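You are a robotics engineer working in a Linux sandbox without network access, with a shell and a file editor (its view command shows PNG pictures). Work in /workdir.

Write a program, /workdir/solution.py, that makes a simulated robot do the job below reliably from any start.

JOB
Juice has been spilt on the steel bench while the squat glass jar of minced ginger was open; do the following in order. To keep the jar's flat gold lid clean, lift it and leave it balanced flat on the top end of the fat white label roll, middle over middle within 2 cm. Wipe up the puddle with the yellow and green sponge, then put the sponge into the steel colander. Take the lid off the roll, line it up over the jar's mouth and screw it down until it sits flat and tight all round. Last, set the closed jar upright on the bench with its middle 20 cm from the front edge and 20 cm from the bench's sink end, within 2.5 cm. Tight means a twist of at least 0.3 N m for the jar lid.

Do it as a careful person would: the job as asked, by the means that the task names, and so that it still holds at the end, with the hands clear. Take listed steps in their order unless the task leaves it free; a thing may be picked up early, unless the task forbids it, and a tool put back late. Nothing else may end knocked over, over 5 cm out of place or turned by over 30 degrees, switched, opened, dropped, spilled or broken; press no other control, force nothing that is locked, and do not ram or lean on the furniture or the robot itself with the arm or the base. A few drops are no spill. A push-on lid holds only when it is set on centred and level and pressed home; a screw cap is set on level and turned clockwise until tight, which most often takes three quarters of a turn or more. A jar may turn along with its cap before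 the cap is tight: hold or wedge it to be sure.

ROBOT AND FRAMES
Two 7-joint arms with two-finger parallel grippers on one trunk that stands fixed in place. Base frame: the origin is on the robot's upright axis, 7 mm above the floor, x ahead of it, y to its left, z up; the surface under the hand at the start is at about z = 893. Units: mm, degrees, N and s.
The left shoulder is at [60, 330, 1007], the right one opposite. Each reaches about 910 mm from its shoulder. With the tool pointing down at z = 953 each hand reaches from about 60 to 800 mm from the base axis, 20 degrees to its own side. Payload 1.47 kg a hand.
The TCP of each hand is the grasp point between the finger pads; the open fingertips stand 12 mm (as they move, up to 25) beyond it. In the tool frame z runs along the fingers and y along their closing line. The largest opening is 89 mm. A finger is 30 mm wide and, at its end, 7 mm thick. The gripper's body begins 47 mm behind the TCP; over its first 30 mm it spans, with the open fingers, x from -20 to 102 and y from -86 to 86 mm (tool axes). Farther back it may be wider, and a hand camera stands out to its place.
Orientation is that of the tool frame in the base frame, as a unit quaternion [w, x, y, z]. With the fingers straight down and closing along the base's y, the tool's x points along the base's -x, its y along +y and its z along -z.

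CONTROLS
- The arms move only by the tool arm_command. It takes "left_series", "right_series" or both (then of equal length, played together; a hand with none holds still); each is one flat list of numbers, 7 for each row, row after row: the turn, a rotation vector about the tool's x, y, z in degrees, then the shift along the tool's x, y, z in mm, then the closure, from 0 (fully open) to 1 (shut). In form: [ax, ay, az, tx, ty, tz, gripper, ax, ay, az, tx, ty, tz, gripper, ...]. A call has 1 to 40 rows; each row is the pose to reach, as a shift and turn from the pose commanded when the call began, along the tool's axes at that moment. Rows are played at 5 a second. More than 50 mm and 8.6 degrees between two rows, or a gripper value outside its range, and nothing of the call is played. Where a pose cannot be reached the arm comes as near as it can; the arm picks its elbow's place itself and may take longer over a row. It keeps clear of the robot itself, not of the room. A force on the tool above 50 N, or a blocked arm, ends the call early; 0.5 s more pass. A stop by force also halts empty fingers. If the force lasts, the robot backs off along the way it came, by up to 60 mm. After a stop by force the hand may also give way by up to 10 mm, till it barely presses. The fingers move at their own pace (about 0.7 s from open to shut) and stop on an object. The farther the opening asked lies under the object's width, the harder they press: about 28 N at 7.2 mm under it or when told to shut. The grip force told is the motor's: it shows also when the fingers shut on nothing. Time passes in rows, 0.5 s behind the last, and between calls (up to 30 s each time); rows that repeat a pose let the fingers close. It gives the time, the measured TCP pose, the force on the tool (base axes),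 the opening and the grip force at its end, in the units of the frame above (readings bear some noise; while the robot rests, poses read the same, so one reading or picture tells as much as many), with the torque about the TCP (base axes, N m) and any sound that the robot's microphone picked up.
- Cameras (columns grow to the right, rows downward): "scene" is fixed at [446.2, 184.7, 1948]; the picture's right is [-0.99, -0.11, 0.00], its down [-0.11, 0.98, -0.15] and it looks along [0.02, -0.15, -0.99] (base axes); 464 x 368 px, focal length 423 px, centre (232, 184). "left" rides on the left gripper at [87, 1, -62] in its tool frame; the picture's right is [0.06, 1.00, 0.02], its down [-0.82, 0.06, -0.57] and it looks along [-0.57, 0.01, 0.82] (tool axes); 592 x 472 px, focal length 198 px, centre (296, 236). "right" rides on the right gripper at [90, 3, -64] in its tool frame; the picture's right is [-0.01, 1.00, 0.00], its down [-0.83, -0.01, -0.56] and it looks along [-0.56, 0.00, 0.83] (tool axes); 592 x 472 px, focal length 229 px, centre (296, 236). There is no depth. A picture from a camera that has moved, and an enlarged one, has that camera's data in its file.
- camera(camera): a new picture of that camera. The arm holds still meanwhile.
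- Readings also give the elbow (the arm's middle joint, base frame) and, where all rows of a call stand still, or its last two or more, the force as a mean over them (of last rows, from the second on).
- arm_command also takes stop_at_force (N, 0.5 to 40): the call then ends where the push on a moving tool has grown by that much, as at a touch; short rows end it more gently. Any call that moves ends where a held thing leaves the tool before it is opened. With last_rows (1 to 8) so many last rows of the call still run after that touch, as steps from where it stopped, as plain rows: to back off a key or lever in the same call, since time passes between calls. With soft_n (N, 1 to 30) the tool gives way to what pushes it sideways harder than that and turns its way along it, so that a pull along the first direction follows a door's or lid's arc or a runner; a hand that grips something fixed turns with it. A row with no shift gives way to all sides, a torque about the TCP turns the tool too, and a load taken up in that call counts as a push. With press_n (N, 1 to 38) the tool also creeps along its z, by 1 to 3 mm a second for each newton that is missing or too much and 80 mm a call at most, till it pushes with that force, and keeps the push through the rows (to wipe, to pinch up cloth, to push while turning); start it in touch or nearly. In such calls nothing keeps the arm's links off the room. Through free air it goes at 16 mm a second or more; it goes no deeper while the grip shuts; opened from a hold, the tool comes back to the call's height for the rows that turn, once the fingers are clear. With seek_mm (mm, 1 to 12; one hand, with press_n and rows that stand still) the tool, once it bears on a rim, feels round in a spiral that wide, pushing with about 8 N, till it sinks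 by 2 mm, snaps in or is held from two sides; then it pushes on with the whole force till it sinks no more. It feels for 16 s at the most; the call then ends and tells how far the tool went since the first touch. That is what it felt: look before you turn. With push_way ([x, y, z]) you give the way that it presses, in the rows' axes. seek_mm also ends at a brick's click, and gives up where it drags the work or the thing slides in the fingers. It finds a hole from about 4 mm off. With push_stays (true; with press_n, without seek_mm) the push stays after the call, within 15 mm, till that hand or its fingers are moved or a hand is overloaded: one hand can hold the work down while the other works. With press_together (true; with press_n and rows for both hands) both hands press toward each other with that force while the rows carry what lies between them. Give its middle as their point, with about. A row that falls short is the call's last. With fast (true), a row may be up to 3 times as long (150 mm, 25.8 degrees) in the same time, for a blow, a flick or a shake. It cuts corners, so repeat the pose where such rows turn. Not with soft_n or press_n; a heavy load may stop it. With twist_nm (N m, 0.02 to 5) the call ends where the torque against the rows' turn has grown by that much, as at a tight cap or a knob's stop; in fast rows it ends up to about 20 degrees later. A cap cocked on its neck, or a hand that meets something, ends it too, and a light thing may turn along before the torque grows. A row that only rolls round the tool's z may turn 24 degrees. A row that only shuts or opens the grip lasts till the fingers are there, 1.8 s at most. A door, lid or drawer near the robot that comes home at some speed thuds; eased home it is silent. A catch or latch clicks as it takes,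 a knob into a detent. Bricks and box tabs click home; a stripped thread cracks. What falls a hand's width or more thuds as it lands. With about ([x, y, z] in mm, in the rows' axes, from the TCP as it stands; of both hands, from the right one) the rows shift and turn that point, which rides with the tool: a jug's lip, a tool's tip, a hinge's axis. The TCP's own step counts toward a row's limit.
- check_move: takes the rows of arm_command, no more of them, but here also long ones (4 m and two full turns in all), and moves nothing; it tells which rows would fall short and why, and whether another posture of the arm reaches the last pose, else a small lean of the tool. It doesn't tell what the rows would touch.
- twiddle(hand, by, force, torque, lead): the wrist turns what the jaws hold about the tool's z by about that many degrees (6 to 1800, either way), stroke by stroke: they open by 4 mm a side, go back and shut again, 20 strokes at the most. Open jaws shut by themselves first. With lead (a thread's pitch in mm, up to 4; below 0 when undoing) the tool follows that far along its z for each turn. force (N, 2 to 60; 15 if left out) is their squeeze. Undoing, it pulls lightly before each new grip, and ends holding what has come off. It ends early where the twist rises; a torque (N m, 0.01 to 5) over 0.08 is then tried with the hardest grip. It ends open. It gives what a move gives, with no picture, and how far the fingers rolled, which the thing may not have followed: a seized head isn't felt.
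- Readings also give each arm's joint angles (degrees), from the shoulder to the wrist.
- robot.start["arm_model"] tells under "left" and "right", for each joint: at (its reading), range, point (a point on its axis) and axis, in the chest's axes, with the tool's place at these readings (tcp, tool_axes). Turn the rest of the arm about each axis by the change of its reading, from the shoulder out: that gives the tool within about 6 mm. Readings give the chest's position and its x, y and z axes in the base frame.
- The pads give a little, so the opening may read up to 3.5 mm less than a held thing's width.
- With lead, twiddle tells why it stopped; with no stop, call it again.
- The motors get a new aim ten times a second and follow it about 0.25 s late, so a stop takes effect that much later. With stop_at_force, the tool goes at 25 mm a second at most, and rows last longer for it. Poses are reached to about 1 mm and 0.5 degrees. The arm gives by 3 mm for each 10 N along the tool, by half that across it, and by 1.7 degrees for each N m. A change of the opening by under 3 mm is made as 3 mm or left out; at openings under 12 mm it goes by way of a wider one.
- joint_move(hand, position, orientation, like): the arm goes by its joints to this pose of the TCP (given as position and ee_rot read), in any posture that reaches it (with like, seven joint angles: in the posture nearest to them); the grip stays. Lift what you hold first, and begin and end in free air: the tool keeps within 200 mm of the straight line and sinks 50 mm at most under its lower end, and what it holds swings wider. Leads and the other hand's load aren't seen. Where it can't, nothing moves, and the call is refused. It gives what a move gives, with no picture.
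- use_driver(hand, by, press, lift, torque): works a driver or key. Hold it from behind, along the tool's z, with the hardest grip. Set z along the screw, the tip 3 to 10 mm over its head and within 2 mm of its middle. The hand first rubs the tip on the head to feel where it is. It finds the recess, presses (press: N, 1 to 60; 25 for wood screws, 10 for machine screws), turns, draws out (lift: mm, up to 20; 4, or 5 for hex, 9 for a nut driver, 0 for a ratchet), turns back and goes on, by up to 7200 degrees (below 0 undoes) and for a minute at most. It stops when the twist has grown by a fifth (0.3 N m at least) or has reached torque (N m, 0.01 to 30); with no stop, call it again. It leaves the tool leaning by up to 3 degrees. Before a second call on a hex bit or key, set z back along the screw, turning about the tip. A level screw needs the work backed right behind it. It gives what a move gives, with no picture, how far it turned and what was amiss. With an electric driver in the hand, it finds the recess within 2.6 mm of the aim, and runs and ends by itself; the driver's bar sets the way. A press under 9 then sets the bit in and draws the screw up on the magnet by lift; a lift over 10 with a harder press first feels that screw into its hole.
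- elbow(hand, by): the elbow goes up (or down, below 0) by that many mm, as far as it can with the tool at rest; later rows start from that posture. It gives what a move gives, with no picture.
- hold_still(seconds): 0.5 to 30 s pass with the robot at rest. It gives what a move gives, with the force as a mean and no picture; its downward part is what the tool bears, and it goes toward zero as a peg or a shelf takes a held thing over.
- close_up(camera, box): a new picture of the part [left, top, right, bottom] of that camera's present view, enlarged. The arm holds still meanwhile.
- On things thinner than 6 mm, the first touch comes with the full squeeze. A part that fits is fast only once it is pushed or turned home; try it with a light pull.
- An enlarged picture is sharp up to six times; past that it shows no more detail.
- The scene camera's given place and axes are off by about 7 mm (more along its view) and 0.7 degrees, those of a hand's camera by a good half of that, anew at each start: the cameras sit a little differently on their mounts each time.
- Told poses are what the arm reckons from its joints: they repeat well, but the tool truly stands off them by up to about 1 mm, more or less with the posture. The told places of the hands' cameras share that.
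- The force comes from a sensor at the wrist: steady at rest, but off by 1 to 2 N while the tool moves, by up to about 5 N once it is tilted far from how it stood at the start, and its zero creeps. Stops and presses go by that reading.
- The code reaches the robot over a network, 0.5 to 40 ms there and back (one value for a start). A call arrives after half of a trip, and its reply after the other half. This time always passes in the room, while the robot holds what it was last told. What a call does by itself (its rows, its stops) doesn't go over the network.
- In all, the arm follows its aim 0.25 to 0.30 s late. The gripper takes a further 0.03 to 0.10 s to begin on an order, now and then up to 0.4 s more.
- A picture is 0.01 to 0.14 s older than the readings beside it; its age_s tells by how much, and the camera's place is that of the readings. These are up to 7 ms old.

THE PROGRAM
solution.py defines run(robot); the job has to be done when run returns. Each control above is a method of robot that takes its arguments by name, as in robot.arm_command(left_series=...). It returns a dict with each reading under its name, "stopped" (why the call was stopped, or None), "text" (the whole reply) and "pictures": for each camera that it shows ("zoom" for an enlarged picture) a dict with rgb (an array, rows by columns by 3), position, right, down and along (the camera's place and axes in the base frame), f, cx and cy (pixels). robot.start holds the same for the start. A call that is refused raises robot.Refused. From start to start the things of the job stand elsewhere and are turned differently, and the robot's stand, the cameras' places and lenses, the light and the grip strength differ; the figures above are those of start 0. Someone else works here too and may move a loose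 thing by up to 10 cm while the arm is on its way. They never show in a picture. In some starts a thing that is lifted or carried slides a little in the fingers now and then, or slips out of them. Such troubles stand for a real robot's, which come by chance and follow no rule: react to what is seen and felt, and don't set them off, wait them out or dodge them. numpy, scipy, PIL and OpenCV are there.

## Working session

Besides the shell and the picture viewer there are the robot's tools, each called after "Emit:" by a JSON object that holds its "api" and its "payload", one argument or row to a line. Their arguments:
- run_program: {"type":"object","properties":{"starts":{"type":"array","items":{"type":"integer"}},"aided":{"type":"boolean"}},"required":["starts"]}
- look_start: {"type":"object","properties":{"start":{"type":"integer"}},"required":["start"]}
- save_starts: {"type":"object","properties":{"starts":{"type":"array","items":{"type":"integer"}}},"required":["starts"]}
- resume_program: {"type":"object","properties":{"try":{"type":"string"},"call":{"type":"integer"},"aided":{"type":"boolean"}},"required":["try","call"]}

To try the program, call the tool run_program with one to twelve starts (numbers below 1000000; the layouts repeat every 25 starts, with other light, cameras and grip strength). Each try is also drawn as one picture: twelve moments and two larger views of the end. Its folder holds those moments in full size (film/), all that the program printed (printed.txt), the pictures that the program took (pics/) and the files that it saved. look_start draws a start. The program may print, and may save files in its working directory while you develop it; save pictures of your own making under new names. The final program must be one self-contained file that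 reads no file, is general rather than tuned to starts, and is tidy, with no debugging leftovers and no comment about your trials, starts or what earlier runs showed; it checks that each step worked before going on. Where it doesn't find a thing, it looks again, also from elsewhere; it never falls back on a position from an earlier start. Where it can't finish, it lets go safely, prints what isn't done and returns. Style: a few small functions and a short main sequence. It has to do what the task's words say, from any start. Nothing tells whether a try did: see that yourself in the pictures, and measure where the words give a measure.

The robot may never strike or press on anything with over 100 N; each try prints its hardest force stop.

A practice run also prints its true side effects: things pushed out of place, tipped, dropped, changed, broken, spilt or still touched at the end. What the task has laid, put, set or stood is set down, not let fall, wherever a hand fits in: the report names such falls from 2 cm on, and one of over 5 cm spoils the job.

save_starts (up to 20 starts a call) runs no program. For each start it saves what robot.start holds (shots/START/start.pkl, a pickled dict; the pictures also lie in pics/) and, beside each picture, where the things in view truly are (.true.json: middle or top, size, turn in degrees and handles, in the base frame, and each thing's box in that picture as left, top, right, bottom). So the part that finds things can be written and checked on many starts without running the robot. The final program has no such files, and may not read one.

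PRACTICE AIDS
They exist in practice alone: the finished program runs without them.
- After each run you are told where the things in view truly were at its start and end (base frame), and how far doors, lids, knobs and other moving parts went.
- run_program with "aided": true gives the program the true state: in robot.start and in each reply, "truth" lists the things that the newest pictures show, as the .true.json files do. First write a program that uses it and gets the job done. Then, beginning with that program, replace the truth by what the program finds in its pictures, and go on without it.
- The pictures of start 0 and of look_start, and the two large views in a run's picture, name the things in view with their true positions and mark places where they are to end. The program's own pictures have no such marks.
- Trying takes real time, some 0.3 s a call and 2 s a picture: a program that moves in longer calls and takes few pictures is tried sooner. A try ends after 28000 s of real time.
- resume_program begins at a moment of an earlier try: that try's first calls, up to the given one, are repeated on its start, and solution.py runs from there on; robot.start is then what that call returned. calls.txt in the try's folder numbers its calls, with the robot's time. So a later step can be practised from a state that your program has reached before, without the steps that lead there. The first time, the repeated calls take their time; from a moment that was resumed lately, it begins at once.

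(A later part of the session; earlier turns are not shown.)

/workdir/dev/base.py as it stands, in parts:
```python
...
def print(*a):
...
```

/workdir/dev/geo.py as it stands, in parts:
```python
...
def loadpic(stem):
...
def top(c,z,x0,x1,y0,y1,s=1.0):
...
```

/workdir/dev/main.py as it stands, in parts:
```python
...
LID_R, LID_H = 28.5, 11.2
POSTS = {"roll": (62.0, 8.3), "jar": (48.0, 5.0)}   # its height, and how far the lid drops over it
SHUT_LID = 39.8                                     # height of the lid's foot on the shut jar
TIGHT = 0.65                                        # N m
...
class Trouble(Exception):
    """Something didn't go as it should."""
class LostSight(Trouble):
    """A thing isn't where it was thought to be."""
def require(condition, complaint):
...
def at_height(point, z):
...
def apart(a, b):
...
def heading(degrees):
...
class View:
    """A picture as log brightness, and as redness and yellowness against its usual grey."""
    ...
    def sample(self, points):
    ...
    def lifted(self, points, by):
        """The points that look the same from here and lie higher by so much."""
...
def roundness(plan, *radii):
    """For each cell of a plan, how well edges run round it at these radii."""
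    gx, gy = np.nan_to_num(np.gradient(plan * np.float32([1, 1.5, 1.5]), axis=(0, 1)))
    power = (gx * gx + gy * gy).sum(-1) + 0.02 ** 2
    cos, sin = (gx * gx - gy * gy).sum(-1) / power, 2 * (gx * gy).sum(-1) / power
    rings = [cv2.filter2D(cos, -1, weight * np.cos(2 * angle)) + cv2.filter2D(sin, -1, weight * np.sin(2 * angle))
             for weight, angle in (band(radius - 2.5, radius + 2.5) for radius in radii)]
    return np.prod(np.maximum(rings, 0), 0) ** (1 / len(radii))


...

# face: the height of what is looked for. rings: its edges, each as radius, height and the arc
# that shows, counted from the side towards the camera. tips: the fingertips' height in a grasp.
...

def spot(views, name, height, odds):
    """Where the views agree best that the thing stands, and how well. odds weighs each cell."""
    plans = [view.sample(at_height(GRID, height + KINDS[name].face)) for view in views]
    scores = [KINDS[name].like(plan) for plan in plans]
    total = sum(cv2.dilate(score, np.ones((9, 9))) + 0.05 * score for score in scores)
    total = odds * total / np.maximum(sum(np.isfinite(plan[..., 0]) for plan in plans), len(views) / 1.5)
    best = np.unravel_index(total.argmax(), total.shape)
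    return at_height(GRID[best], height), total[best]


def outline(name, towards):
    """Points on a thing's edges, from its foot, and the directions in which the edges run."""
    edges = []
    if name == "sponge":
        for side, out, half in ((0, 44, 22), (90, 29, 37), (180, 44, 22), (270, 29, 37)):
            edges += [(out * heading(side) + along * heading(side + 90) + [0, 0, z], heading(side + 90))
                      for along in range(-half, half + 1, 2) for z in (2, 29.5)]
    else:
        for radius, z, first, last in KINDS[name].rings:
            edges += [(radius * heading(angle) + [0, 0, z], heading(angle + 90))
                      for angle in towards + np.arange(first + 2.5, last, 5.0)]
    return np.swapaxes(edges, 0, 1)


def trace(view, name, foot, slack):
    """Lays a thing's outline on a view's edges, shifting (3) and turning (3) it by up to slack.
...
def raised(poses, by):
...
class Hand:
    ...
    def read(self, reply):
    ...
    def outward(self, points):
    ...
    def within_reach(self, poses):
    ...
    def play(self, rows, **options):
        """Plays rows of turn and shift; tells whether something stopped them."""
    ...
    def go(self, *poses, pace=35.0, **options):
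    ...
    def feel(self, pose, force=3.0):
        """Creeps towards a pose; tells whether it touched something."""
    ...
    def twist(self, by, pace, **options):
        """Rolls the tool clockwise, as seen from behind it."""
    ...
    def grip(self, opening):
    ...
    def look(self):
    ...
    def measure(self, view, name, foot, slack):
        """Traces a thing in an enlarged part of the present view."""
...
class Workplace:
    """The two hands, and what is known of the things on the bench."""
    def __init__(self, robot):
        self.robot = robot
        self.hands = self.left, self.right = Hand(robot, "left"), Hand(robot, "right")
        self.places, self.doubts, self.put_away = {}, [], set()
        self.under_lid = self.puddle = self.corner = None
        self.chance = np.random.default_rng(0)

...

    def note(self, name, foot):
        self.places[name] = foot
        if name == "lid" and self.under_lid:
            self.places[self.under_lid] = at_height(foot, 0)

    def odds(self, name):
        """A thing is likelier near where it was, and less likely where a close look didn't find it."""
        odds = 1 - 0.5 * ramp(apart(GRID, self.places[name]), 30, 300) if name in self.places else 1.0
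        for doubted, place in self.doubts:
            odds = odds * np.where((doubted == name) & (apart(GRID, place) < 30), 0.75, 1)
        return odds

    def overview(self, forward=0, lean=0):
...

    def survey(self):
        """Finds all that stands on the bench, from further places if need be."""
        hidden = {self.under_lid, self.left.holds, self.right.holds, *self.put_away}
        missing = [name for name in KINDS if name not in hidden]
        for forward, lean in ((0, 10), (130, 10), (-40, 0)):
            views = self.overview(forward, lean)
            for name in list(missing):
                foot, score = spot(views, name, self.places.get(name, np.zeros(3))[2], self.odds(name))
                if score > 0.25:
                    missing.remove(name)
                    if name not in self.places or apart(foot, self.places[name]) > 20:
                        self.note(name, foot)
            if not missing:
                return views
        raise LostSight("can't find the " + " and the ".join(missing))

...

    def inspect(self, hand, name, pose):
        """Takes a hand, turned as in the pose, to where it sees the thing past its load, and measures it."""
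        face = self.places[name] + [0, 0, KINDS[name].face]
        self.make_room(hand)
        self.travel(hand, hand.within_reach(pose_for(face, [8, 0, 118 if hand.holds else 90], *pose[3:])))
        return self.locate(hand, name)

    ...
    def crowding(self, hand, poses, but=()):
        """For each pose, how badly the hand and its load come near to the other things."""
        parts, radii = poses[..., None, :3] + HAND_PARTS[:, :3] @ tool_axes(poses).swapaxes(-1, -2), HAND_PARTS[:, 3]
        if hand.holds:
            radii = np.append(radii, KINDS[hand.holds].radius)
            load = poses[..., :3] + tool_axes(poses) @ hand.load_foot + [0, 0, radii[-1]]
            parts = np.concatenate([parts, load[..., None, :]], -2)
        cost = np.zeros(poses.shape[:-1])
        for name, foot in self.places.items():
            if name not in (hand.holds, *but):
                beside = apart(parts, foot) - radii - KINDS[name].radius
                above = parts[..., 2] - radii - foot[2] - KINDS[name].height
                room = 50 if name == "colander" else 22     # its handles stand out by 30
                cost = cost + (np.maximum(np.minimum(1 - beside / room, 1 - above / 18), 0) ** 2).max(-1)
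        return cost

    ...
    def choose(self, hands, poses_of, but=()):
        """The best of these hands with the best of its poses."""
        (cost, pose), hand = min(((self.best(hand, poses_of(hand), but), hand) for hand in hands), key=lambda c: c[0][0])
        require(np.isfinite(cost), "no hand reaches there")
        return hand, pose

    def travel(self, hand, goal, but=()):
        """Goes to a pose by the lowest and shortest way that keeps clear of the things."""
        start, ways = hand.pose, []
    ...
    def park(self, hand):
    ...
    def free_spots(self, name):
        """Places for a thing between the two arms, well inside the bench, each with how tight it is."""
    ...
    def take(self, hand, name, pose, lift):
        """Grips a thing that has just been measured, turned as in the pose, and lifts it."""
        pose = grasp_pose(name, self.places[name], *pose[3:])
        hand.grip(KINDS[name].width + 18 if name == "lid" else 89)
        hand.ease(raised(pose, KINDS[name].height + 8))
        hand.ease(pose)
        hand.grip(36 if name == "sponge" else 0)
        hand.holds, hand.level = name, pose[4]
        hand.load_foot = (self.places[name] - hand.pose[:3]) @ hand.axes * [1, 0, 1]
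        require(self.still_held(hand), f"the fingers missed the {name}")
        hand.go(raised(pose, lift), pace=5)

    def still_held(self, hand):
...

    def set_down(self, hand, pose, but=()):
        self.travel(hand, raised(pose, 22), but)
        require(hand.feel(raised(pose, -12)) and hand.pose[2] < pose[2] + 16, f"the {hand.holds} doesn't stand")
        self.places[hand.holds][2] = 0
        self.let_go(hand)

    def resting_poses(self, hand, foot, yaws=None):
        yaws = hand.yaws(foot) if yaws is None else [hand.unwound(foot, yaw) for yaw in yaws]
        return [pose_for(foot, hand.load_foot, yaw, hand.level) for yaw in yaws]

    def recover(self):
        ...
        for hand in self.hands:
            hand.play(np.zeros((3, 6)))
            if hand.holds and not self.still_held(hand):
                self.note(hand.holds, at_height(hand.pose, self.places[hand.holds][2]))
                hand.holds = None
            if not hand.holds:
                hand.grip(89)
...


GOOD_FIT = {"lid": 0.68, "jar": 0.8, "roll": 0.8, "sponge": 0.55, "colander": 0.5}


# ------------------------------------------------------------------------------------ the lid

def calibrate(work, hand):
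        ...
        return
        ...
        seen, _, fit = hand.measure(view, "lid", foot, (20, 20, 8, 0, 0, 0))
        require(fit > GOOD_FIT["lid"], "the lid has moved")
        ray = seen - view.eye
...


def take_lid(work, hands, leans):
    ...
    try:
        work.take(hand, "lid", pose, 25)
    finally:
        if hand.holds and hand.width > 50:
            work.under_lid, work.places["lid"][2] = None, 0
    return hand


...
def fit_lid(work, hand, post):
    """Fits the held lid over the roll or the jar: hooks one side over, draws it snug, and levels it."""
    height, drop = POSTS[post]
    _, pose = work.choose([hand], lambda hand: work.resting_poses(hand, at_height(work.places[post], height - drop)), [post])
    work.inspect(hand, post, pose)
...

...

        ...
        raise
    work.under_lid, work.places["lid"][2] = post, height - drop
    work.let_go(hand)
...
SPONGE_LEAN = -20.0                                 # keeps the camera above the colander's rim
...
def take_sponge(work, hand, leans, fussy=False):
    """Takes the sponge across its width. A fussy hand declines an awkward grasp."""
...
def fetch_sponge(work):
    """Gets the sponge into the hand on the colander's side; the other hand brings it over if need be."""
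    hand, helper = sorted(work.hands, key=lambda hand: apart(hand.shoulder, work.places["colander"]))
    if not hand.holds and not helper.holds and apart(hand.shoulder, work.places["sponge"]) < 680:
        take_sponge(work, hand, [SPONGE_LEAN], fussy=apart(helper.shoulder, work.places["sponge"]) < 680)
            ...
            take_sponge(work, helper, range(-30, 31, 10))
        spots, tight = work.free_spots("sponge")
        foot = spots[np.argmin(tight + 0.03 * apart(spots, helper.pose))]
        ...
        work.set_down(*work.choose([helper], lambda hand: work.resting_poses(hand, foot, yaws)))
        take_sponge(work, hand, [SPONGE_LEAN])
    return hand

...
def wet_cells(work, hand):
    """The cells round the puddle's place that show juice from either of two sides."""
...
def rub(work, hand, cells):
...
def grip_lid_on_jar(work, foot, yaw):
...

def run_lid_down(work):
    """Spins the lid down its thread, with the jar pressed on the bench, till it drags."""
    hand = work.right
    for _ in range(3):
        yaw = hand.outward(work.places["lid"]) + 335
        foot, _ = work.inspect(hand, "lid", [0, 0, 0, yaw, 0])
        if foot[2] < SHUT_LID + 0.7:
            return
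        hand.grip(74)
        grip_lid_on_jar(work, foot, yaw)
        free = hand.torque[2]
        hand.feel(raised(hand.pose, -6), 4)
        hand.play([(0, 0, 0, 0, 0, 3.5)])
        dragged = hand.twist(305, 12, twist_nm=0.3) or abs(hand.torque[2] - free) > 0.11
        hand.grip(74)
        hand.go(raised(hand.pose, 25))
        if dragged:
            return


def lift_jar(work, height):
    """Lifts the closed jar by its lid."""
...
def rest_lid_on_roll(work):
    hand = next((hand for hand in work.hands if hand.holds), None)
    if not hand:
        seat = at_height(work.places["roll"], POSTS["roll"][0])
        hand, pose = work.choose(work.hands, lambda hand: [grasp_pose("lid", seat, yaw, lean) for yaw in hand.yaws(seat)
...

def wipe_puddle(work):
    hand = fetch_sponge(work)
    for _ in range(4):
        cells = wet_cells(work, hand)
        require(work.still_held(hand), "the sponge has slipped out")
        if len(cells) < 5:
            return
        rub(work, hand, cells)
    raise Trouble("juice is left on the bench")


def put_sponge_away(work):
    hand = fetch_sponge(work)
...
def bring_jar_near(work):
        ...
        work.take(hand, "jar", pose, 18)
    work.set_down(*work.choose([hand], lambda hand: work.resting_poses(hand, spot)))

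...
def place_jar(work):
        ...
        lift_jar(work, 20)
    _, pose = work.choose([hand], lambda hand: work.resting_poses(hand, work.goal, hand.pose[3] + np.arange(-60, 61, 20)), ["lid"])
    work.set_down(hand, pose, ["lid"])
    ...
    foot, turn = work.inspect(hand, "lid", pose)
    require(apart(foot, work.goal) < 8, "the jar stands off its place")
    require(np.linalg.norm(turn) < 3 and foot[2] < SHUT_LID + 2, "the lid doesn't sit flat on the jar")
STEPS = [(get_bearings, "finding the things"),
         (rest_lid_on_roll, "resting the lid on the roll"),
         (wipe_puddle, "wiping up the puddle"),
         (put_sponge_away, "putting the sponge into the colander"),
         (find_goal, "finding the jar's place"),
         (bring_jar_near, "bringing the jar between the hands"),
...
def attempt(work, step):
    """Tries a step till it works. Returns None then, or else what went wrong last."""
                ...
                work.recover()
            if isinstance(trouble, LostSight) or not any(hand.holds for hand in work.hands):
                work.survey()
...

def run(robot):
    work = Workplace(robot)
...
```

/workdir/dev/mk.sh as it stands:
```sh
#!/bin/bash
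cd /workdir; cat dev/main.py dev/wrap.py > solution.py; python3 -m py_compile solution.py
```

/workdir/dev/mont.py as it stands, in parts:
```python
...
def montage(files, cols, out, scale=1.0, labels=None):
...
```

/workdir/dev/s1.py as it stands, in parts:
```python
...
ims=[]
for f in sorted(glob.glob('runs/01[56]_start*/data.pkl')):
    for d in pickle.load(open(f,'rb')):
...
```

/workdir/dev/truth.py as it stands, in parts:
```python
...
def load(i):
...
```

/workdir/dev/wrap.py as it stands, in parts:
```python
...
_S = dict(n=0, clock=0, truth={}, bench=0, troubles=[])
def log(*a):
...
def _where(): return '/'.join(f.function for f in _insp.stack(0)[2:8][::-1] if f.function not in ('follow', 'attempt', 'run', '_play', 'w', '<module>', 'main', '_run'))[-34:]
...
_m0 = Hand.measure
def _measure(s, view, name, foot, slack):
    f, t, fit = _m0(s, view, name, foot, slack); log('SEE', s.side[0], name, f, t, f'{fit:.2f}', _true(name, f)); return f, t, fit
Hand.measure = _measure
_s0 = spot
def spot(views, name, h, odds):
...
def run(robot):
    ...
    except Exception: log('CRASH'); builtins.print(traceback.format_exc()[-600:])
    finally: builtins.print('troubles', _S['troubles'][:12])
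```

View /workdir/view/sp1.png

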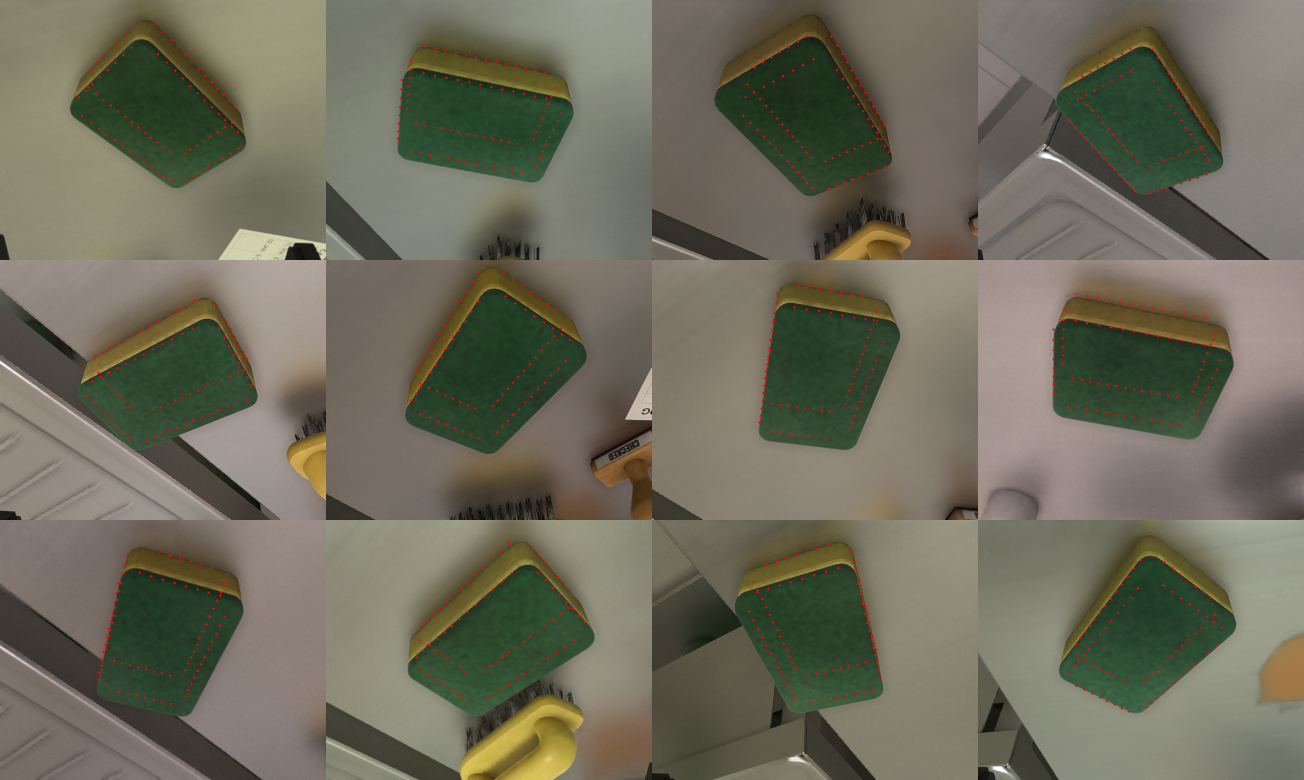

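```bash
cd /workdir && cat > dev/s2.py <<'E'
import sys,pickle,glob; sys.path.insert(0,'dev')
import main
from main import *
np.set_printoptions(precision=1,suppress=True)
D=[]
for f in sorted(glob.glob('runs/01[56]_start*/data.pkl')):
    for d in pickle.load(open(f,'rb')):
        if d['tag']=='sponge':
            t=d['truth']['sponge']; zb=t['top_z']-32
            D.append((View(d['zoom'],[0,0,-zb]),at_height(t['centre'],0)))
for v,foot in D:
    G=at_height(np.stack(np.meshgrid(np.arange(-80,80,.5),np.arange(-80,80,.5),indexing='ij'),-1)+foot[:2],28)
    pl=v.sample(G); m=np.nan_to_num(pl[...,1])<-0.22
    l,n=ndimage.label(m); m=l==l[160,160]
    (cx,cy),(a,b),ang=cv2.minAreaRect(np.float32(G[m][:,:2])); print(np.array([cx,cy])-foot[:2],sorted(np.round([a,b],1)))
for a,b in ((46,31),(47,32),(48,33),(49,34),(47,33),(48,32)):
    def outline(name,towards):
        edges=[]
        for side,out,half in ((0,a,22),(90,b,38),(180,a,22),(270,b,38)):
            edges+=[(out*heading(side)+al*heading(side+90)+[0,0,28],heading(side+90)) for al in range(-half,half+1,2)]
        return np.swapaxes(edges,0,1)
    main.outline=outline
    R=np.array([[*(p-foot),fit] for v,foot in D for p,t,fit in [trace(v,'sponge',foot,(25,25,6,0,0,100))]])
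    print(a,b,R.mean(0).round(2).tolist(),R.std(0).round(2).tolist(),R[:,3].min().round(2))
E
python3 dev/s2.py; python3 - <<'E'
import json,glob
for i in range(25):
    f=glob.glob(f'/workdir/shots/{i}/pics/*scene.true.json')[0]
    T=json.load(open(f)); T=T if isinstance(T,list) else T.get('things',T)
    if i==0: print([t['name'] for t in T])
E
```

```text
[-0.5 -1.6] [np.float64(63.0), np.float64(91.7)]
[ 0.5 -7. ] [np.float64(68.0), np.float64(95.3)]
[ 0.3 -5. ] [np.float64(68.4), np.float64(101.0)]
[ 4. -4.] [np.float64(66.5), np.float64(97.8)]
[ 5.8 -3.1] [np.float64(66.6), np.float64(94.5)]
[0.8 0.3] [np.float64(68.9), np.float64(101.1)]
[3.2 2. ] [np.float64(65.9), np.float64(98.6)]
[ 0.2 -4. ] [np.float64(68.7), np.float64(96.4)]
[ 3.8 -6.3] [np.float64(66.4), np.float64(101.3)]
[ 7.3 -0.3] [np.float64(68.8), np.float64(98.0)]
[ -2.3 -22.8] [np.float64(98.2), np.float64(108.3)]
[ 2.9 -0.7] [np.float64(66.4), np.float64(96.9)]
[1.1 2.4] [np.float64(66.1), np.float64(94.1)]
[ -3.2 -20. ] [np.float64(97.0), np.float64(102.4)]
46 31 [-2.16, 0.83, 6.32, 1.24] [1.81, 2.85, 3.95, 0.18] 0.8
47 32 [-1.18, 0.04, 5.5, 1.37] [2.88, 2.98, 2.86, 0.05] 1.31
48 33 [1.04, -1.25, 2.07, 1.39] [2.43, 2.93, 3.11, 0.05] 1.32
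49 34 [3.52, -2.67, -1.77, 1.39] [3.19, 3.05, 3.5, 0.06] 1.26
47 33 [0.08, -0.64, 3.28, 1.38] [2.86, 2.55, 3.16, 0.08] 1.2
48 32 [-0.05, -0.55, 3.93, 1.35] [2.45, 2.99, 3.67, 0.08] 1.18
['jar lid', 'full label roll', 'sponge', 'colander', 'ginger jar', 'packing bench']
```

```bash
cd /workdir && python3 - <<'E'
import sys; sys.path.insert(0,'dev')
from geo import *; from mont import montage
import glob
ims=[]
for i in range(25):
    c=loadpic(glob.glob(f'shots/{i}/pics/*scene.png')[0][:-4])
    t=top(c,905,180,860,-480,520,3.2)[::-1,::-1,::-1]
    ims.append(np.clip(t*(120/np.median(t)),0,255).astype(np.uint8))
montage(ims,5,'view/lay.png',1.0,list(range(25)))
E
```

```text
(no output)
```

View /workdir/view/lay.png

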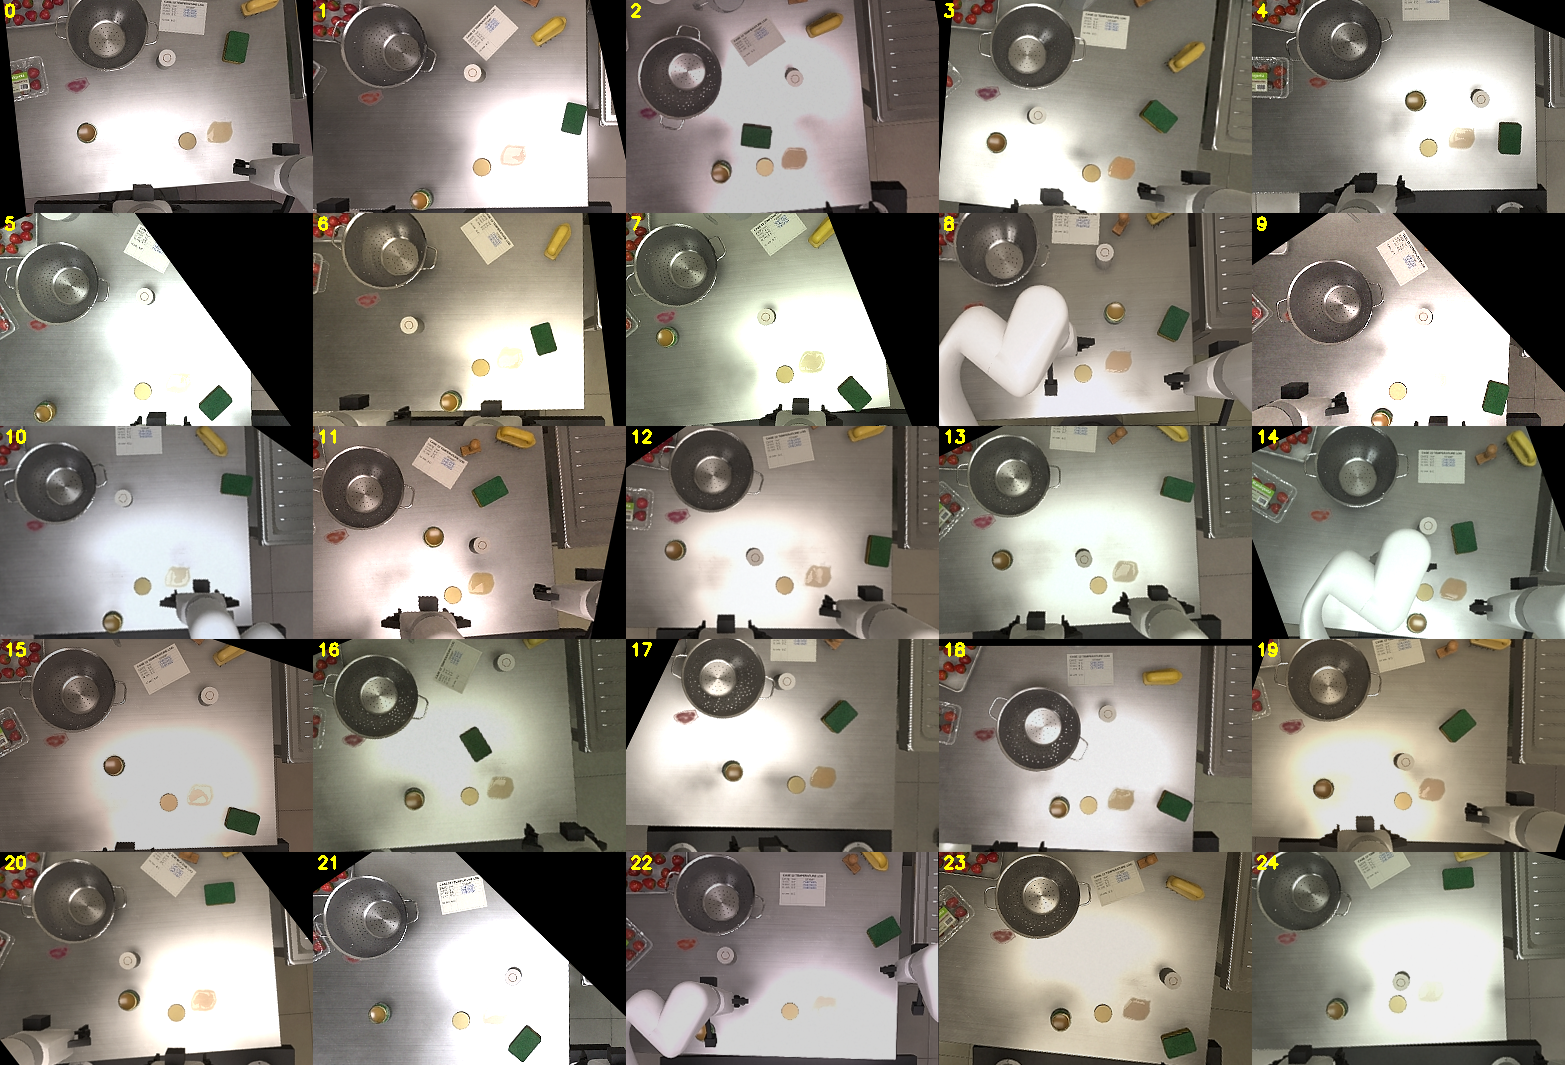

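```bash
cd /workdir && cp dev/main.py dev/main_v1.py && cat > dev/ed.py <<'E'
import sys
P='/workdir/dev/main.py'
s=open(P).read()
def rep(a,b,n=1):
    global s
    assert s.count(a)==n,(s.count(a),a)
    s=s.replace(a,b)
def between(a,b,new):
    """replace from the start of a up to (not including) b"""
    global s
    assert s.count(a)==1,(s.count(a),a)
    i=s.index(a); j=s.index(b,i+1) if b else len(s)
    s=s[:i]+new+s[j:]
def save(): open(P,'w').write(s)
E
cat > /tmp/e.py <<'E'
import sys; sys.path.insert(0,'/workdir/dev')
from ed import *
between('POSTS = {','SHUT_LID =','SEATS = {None: 0.0, "roll": 53.7, "jar": 43.0}      # height of the loose lid\'s foot, by what it lies on\n')
between('# face: the height','def spot(','''# face: the height of what is looked for. fit: the least that counts as a match of its edges.
# rings: its edges, each as radius, height and the arc that shows, counted from the side towards
# the camera. tips: the fingertips' height in a grasp.
Kind = namedtuple("Kind", "radius height face like fit rings width tips", defaults=(None, None))
KINDS = {
    "lid": Kind(LID_R, LID_H, 11, like_lid, 0.68,
                [(27.9, 10.8, 120, 240), (28.2, 10.2, -120, 120), (28.6, 0.2, -70, 70)], 56.5, 1.7),
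    "jar": Kind(33.5, 48, 37, like_jar, 0.8,
                [(28.3, 35.8, -80, 80), (28.3, 36.8, 100, 260), (25.3, 37.2, -90, 90), (25.3, 35.8, 90, 270)], 66, 4),
    "roll": Kind(26, 62, 62, like_roll, 0.8, [(25.9, 62, 0, 360), (12.9, 62, 0, 360), (11, 62, 0, 360)]),
    "sponge": Kind(50, 31, 28, like_sponge, 0.8, None, 60, 11),
    "colander": Kind(120, 125, 124, like_colander, 0.5, [(118, 124, 0, 360), (110, 124, 0, 360)]),
}


''')
between('        for side, out, half in ((0, 44','    else:\n        for radius','''        for side, out, half in ((0, 48.5, 22), (90, 33.5, 38), (180, 48.5, 22), (270, 33.5, 38)):
            edges += [(out * heading(side) + along * heading(side + 90) + [0, 0, KINDS[name].face], heading(side + 90))
                      for along in range(-half, half + 1, 2)]
''')
rep('''self.under_lid = self.puddle = self.corner = None''','''self.under_lid = self.puddle = self.goal = None''')
between('    def note(self','    def odds(','''    def note(self, name, place):
        """Notes where a thing stands. The lid and what it lies on go together."""
        self.places[name] = at_height(place, 0)
        if self.under_lid and name in ("lid", self.under_lid):
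            self.places.update({self.under_lid: at_height(place, 0), "lid": at_height(place, SEATS[self.under_lid])})

    def loaded_hand(self):
        return next((hand for hand in self.hands if hand.holds), None)

''')
between('    def survey(self','    def inspect(','''    def sightings(self, views, names):
        """The places of those things that the views show, and what the lid lies on."""
        found = {name: spot(views, name, 0, self.odds(name)) for name in names}
        under = min(("roll", "jar"), key=lambda name: found[name][1] if name in found else np.inf)
        if "lid" in found and under in self.places:
            aloft = spot(views, "lid", SEATS[under], self.odds(under))
            if aloft[1] > max(found["lid"][1], found[under][1]):
                found["lid"] = found[under] = aloft
        places = {name: foot for name, (foot, score) in found.items() if score > 0.25}
        return places, under if "lid" in places and places["lid"][2] else None

    def survey(self):
        """Finds all that stands on the bench, from further places if need be."""
        names = [name for name in KINDS if name not in (self.left.holds, self.right.holds, *self.put_away)]
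        missing = set(names)
        for forward, lean in ((0, 10), (130, 10), (-40, 0)):
            places, under = self.sightings(self.overview(forward, lean), names)
            if "lid" in missing & set(places):
                self.under_lid = under
            for name in missing & set(places):
                known = self.places.get(name)
                self.note(name, known if known is not None and apart(known, places[name]) < 20 else places[name])
            missing -= set(places)
            if not missing:
                return
        raise LostSight("can't find the " + " and the ".join(missing))

    def locate(self, hand, name):
        """Measures a thing with a hand's camera. Returns its foot and its turn as they were seen."""
        view, known, kind = hand.look(), self.places[name], KINDS[name]
        slack = {"sponge": (30, 30, 4, 0, 0, 100), "colander": (25, 25, 8, 0, 0, 0)}.get(name, (14, 14, 5, 0, 0, 0))
        if name == "lid" and self.under_lid:
            slack = (10, 10, 6, 6, 6, 0)
        elif not hand.calibrated:
            slack = (25, 25, 25, *slack[3:])
        foot, turn, fit = hand.measure(view, name, known, slack)
        if fit < kind.fit * 1.25:
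            guess, _ = spot([view], name, known[2], self.odds(name))
            foot, turn, fit = max((foot, turn, fit), hand.measure(view, name, guess, slack), key=lambda found: found[2])
        if fit < kind.fit:
            self.doubts.append((name, known))
            raise LostSight(f"the {name} isn't where it was seen")
        self.note(name, view.lifted(foot + [0, 0, kind.face], known[2] - foot[2]))
        require(apart(self.places[name], known) < 40, f"the {name} has moved")
        return foot, turn

''')
between('        hand.holds, hand.level = name, pose[4]','    def set_down(','''        hand.load_foot, hand.level = (self.places[name] - hand.pose[:3]) @ hand.axes * [1, 0, 1], pose[4]
        require(self.has_hold(hand, name), f"the fingers missed the {name}")
        hand.holds, self.under_lid = name, None if name == "lid" else self.under_lid
        hand.go(raised(pose, lift), pace=5)

    def has_hold(self, hand, name):
        """A hard thing keeps the fingers apart; the sponge gives way, so its colour must show between them."""
        if name != "sponge":
            return hand.width > KINDS["lid"].width - 3
        middle = hand.pose[:3] + hand.axes @ (hand.load_foot - [0, 0, 20])
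        around = np.mgrid[-12:13:4, -12:13:4, 0:1].reshape(3, -1).T
        _, red, yellow = np.median(hand.look().sample(middle + around[None])[0], 0)
        return red < -0.15 or yellow - red > 0.35

    def let_go(self, hand):
        name, hand.holds = hand.holds, None
        self.note(name, hand.pose[:3] + hand.axes @ hand.load_foot)
        hand.grip(max(hand.width, KINDS[name].width) + 14)
        hand.go(hand.within_reach(raised(hand.pose, KINDS[name].height + 15)), pace=10)

''')
between('    def set_down(','    def resting_poses','''    def set_down(self, hand, foot, yaws=None):
        _, pose = self.choose([hand], lambda hand: self.resting_poses(hand, foot, yaws))
        self.travel(hand, raised(pose, 22))
        require(hand.feel(raised(pose, -12)) and hand.pose[2] < pose[2] + 16, f"the {hand.holds} doesn't stand")
        self.let_go(hand)

    def nearest_free_spot(self, hand):
        spots, tight = self.free_spots(hand.holds)
        return spots[np.argmin(tight + 0.03 * apart(spots, hand.pose))]

''')
rep('''            if hand.holds and not self.still_held(hand):
                self.note(hand.holds, at_height(hand.pose, self.places[hand.holds][2]))
''','''            if hand.holds and not self.has_hold(hand, hand.holds):
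                self.note(hand.holds, hand.pose)
''')
rep('''GOOD_FIT = {"lid": 0.68, "jar": 0.8, "roll": 0.8, "sponge": 0.55, "colander": 0.5}


''','')
rep('GOOD_FIT["lid"]','KINDS["lid"].fit',3)
rep('''            parts = np.concatenate([parts, load[..., None, :]], -2)
''','''            parts = np.concatenate([parts, load[..., None, :]], -2)
            but = [*but, hand.holds] + ["lid"] * (hand.holds == self.under_lid)
''')
rep('if name not in (hand.holds, *but):','if name not in but:')
between('''    try:
        work.take(hand, "lid"''','    return hand\n\n\ndef measure_held','''    work.take(hand, "lid", pose, 25)
''')
rep('''    height, drop = POSTS[post]
''','''    height, drop = KINDS[post].height, KINDS[post].height - SEATS[post]
''')
rep('''work.under_lid, work.places["lid"][2] = post, height - drop''','work.under_lid = post')
between('''        spots, tight = work.free_spots("sponge")''','''        take_sponge(work, hand, [SPONGE_LEAN])\n''','''        foot = work.nearest_free_spot(helper)
        work.set_down(helper, foot, hand.outward(foot) + np.array([-60, -30, 0, 30, 60, 120, 150, 180, 210, 240]))
''')
rep('if not hand.holds and not helper.holds and apart','if not work.loaded_hand() and apart')
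between('def run_lid_down','def lift_jar','''def run_lid_down(work):
    """Spins the lid down its thread, with the jar pressed on the bench so that it stays behind."""
    hand = work.right
    for _ in range(3):
        yaw = hand.outward(work.places["lid"]) + 335
        foot, _ = work.inspect(hand, "lid", [0, 0, 0, yaw, 0])
        if foot[2] < SHUT_LID + 1.6:
            return
        hand.grip(74)
        grip_lid_on_jar(work, foot, yaw)
        hand.play(np.zeros((5, 6)), press_n=14)
        dragged = hand.twist(305, 12, press_n=14, twist_nm=0.3)
        hand.grip(74)
        hand.go(raised(hand.pose, 25))
        if dragged:
            return


''')
rep('''work.under_lid, work.places["lid"][2] = None, 0''','work.under_lid = None')
rep('''next((hand for hand in work.hands if hand.holds), None)''','work.loaded_hand()',3)
rep('POSTS["roll"][0]','KINDS["roll"].height')
between('def wipe_puddle','def put_sponge_away','''def wipe_puddle(work):
    hand = fetch_sponge(work)
    cells = np.vstack([wet_cells(work, hand), work.puddle])
    for _ in range(3):
        rub(work, hand, cells)
        cells = wet_cells(work, hand)
        if len(cells) < 5:
            return
    raise Trouble("juice is left on the bench")


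''')
rep('''    work.set_down(*work.choose([hand], lambda hand: work.resting_poses(hand, spot)))''','''    work.set_down(hand, spot)''')
between('''    _, pose = work.choose([hand], lambda hand: work.resting_poses(hand, work.goal''','''    require(apart(foot, work.goal)''','''    work.set_down(hand, work.goal, hand.pose[3] + np.arange(-60, 61, 20))
    foot, turn = work.inspect(hand, "lid", hand.pose)
''')
rep('not any(hand.holds for hand in work.hands)','not work.loaded_hand()')
between('def run(robot)',None,'''def withdraw(work):
    """Sets down what is still held, and takes both hands away."""
    for hand in work.hands:
        for _ in range(3):
            try:
                if hand.holds:
                    work.set_down(hand, work.nearest_free_spot(hand))
                work.park(hand)
                break
            except (Trouble, work.robot.Refused):
                continue


def run(robot):
    work = Workplace(robot)
    for done, (step, _) in enumerate(STEPS):
        trouble = attempt(work, step)
        if trouble:
            print(f"Stopped, as {trouble}. Not done: " + "; ".join(what for _, what in STEPS[done:]))
            break
    withdraw(work)
''')
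save()
E
python3 /tmp/e.py && python3 - <<'E'
p='/workdir/dev/wrap.py'; s=open(p).read()
s=s.replace("""    f, t, fit = _m0(s, view, name, foot, slack); log(""","""    f, t, fit = _m0(s, view, name, foot, slack)
    _S.setdefault('meas', []).append(dict(n=_S['n'], name=name, foot=foot, slack=slack, where=_where(), shift=s.axes @ s.camera_error[:3] - [0, 0, s.bench], turn=s.axes @ s.camera_error[3:], got=(f, t, fit), truth=dict(_S['truth']), pose=s.pose, axes=s.axes))
    log(""")
s=s.replace("finally: builtins.print('troubles'","finally: pickle.dump(_S.get('meas'), open('meas.pkl', 'wb')); builtins.print(_S['n'], 'calls; troubles'")
open(p,'w').write(s)
E
dev/mk.sh; python3 -m pyflakes dev/main.py 2>&1 | head
```

```text
python3.13: No module named pyflakes
```

Emit:
{"api": "run_program", "payload": {
  "starts": [11,0,1,2],
  "aided": true
}}

```text
start 11: the program ran to its end; ended at 326 s after 211 calls; force stops 0; side effects: ginger jar is still touched; picture: runs/019_start11/film.png
truly, at the start (base frame, mm): jar lid middle [325.0, 75.0, 902.0], turned -39.0 degrees; full label roll middle [483.0, -4.0, 927.0], turned -106.0 degrees; sponge middle [653.0, -41.0, 912.0]; colander middle [647.0, 354.0, 959.0], turned -102.0 degrees; ginger jar middle [511.0, 138.0, 920.0], turned 5.0 degrees; packing bench top [576.0, 582.0, 896.0], turned -86.0 degrees
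truly, at the end (base frame, mm): jar lid middle [484.0, -4.0, 956.0], turned -44.0 degrees; full label roll middle [484.0, -4.0, 927.0], turned -106.0 degrees; sponge middle [647.0, 353.0, 934.0]; colander middle [647.0, 354.0, 959.0], turned -102.0 degrees; ginger jar middle [309.0, -150.0, 920.0], turned -33.0 degrees; packing bench top [576.0, 582.0, 896.0], turned -86.0 degrees; second supply cabinet drawer middle [493.0, 74.0, 612.0], slid to 0.0 (shut 0.0, open 475.0)
truly, parts that move: returned clamshell lid turns from 0 (shut) to 150 (open) degrees: -0 at the start, -0 to -0 on the way, -0 at the end; spray bottle trigger turns from 0 (shut) to 20 (open) degrees: -0 at the start, -0 to -0 on the way, -0 at the end; second supply cabinet drawer slides from 0 (shut) to 475 (open) mm: 0 at the start, 0 to 0 on the way, 0 at the end
Stopped, as the jar doesn't stand. Not done: bringing the jar between the hands; screwing the lid on tight; setting the jar in its place
211 calls; troubles ["163:the jar doesn't stand", "169:the jar doesn't stand", "175:the jar doesn't stand", "181:the jar doesn't stand", "187:the jar doesn't stand", "193:the jar doesn't stand", "199:the jar doesn't stand", "205:the jar doesn't stand", "207:the jar doesn't stand", "209:the jar doesn't stand", "211:the jar doesn't stand"]

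start 0: the program ran to its end; ended at 620 s after 391 calls; force stops 0; side effects: none; picture: runs/019_start0/film.png
truly, at the start (base frame, mm): jar lid middle [404.0, -72.0, 899.0], turned -68.0 degrees; full label roll middle [662.0, 3.0, 924.0], turned 149.0 degrees; sponge middle [704.0, -223.0, 909.0]; colander middle [732.0, 189.0, 956.0], turned -94.0 degrees; ginger jar middle [431.0, 252.0, 917.0], turned -156.0 degrees; packing bench top [649.0, 421.0, 893.0], turned -86.0 degrees
truly, at the end (base frame, mm): jar lid middle [469.0, -213.0, 939.0], turned -27.0 degrees; full label roll middle [661.0, 2.0, 924.0], turned 149.0 degrees; sponge middle [729.0, 189.0, 931.0]; colander middle [732.0, 189.0, 956.0], turned -94.0 degrees; ginger jar middle [469.0, -213.0, 917.0], turned -92.0 degrees; packing bench top [649.0, 421.0, 893.0], turned -86.0 degrees; returned clamshell lid middle [595.0, 469.0, 963.0], turned to -0.0 degrees (shut 0.0, open 150.0); stirring paddle middle [323.0, 672.0, 898.0], turned -126.0 degrees; mouldy strawberry middle [570.0, 450.0, 910.0], turned -172.0 degrees; strawberry middle [567.0, 515.0, 913.0], turned 13.0 degrees; strawberry middle [586.0, 421.0, 912.0], turned 11.0 degrees; returned clamshell middle [595.0, 469.0, 919.0], turned -78.0 degrees; strawberry middle [602.0, 515.0, 913.0], turned -169.0 degrees
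truly, parts that move: returned clamshell lid turns from 0 (shut) to 150 (open) degrees: -0 at the start, -0 to -0 on the way, -0 at the end; spray bottle trigger turns from 0 (shut) to 20 (open) degrees: -0 at the start, -0 to -0 on the way, -0 at the end
391 calls; troubles ["75:the lid didn't go over the roll", "93:the lid didn't go over the roll", "111:the lid didn't go over the roll", '236:the hand was stopped on its way', "363:the lid doesn't sit flat on the jar"]

start 1: the program ran to its end; ended at 486 s after 314 calls; force stops 0; side effects: none; picture: runs/019_start1/film.png
truly, at the start (base frame, mm): jar lid middle [332.0, -26.0, 904.0], turned -88.0 degrees; full label roll middle [625.0, -8.0, 930.0], turned 158.0 degrees; sponge middle [489.0, -315.0, 915.0]; colander middle [691.0, 224.0, 961.0], turned -108.0 degrees; ginger jar middle [233.0, 158.0, 923.0], turned 3.0 degrees; packing bench top [620.0, 463.0, 899.0], turned -89.0 degrees
truly, at the end (base frame, mm): jar lid middle [403.0, -159.0, 945.0], turned 117.0 degrees; full label roll middle [625.0, -8.0, 930.0], turned 156.0 degrees; sponge middle [690.0, 223.0, 937.0]; colander middle [691.0, 224.0, 961.0], turned -108.0 degrees; ginger jar middle [403.0, -159.0, 923.0], turned 125.0 degrees; packing bench top [620.0, 463.0, 899.0], turned -89.0 degrees; strawberry middle [543.0, 564.0, 917.0], turned 58.0 degrees; returned clamshell lid middle [597.0, 552.0, 968.0], turned to -0.0 degrees (shut 0.0, open 150.0); mouldy strawberry middle [592.0, 522.0, 916.0], turned -126.0 degrees; returned clamshell middle [597.0, 552.0, 924.0], turned -32.0 degrees
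truly, parts that move: returned clamshell lid turns from 0 (shut) to 150 (open) degrees: -0 at the start, -0 to -0 on the way, -0 at the end; spray bottle trigger turns from 0 (shut) to 20 (open) degrees: -0 at the start, -0 to -0 on the way, -0 at the end
314 calls; troubles ["75:the lid didn't go over the roll"]

start 2: the program ran to its end; ended at 479 s after 302 calls; force stops 0; side effects: none; picture: runs/019_start2/film.png
truly, at the start (base frame, mm): jar lid middle [327.0, 75.0, 905.0], turned -119.0 degrees; full label roll middle [620.0, -16.0, 930.0], turned 165.0 degrees; sponge middle [431.0, 102.0, 916.0]; colander middle [637.0, 319.0, 962.0], turned -11.0 degrees; ginger jar middle [318.0, 214.0, 923.0], turned -31.0 degrees; packing bench top [563.0, 580.0, 900.0], turned -85.0 degrees
truly, at the end (base frame, mm): jar lid middle [386.0, -54.0, 945.0], turned 104.0 degrees; full label roll middle [618.0, -15.0, 930.0], turned 165.0 degrees; sponge middle [635.0, 318.0, 938.0]; colander middle [637.0, 319.0, 962.0], turned -11.0 degrees; ginger jar middle [386.0, -54.0, 923.0], turned 120.0 degrees; packing bench top [563.0, 580.0, 900.0], turned -85.0 degrees; returned clamshell lid middle [563.0, 612.0, 969.0], turned to -0.0 degrees (shut 0.0, open 150.0); strawberry middle [551.0, 564.0, 918.0], turned 7.0 degrees; mouldy strawberry middle [537.0, 595.0, 916.0], turned -176.0 degrees; returned clamshell middle [563.0, 612.0, 925.0], turned -82.0 degrees; strawberry middle [589.0, 563.0, 918.0], turned -170.0 degrees; strawberry middle [538.0, 659.0, 919.0], turned 9.0 degrees
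truly, parts that move: returned clamshell lid turns from 0 (shut) to 150 (open) degrees: -0 at the start, -0 to -0 on the way, -0 at the end; spray bottle trigger turns from 0 (shut) to 20 (open) degrees: -0 at the start, -0 to -0 on the way, -0 at the end
302 calls; troubles ["274:the lid doesn't sit flat on the jar"]
```

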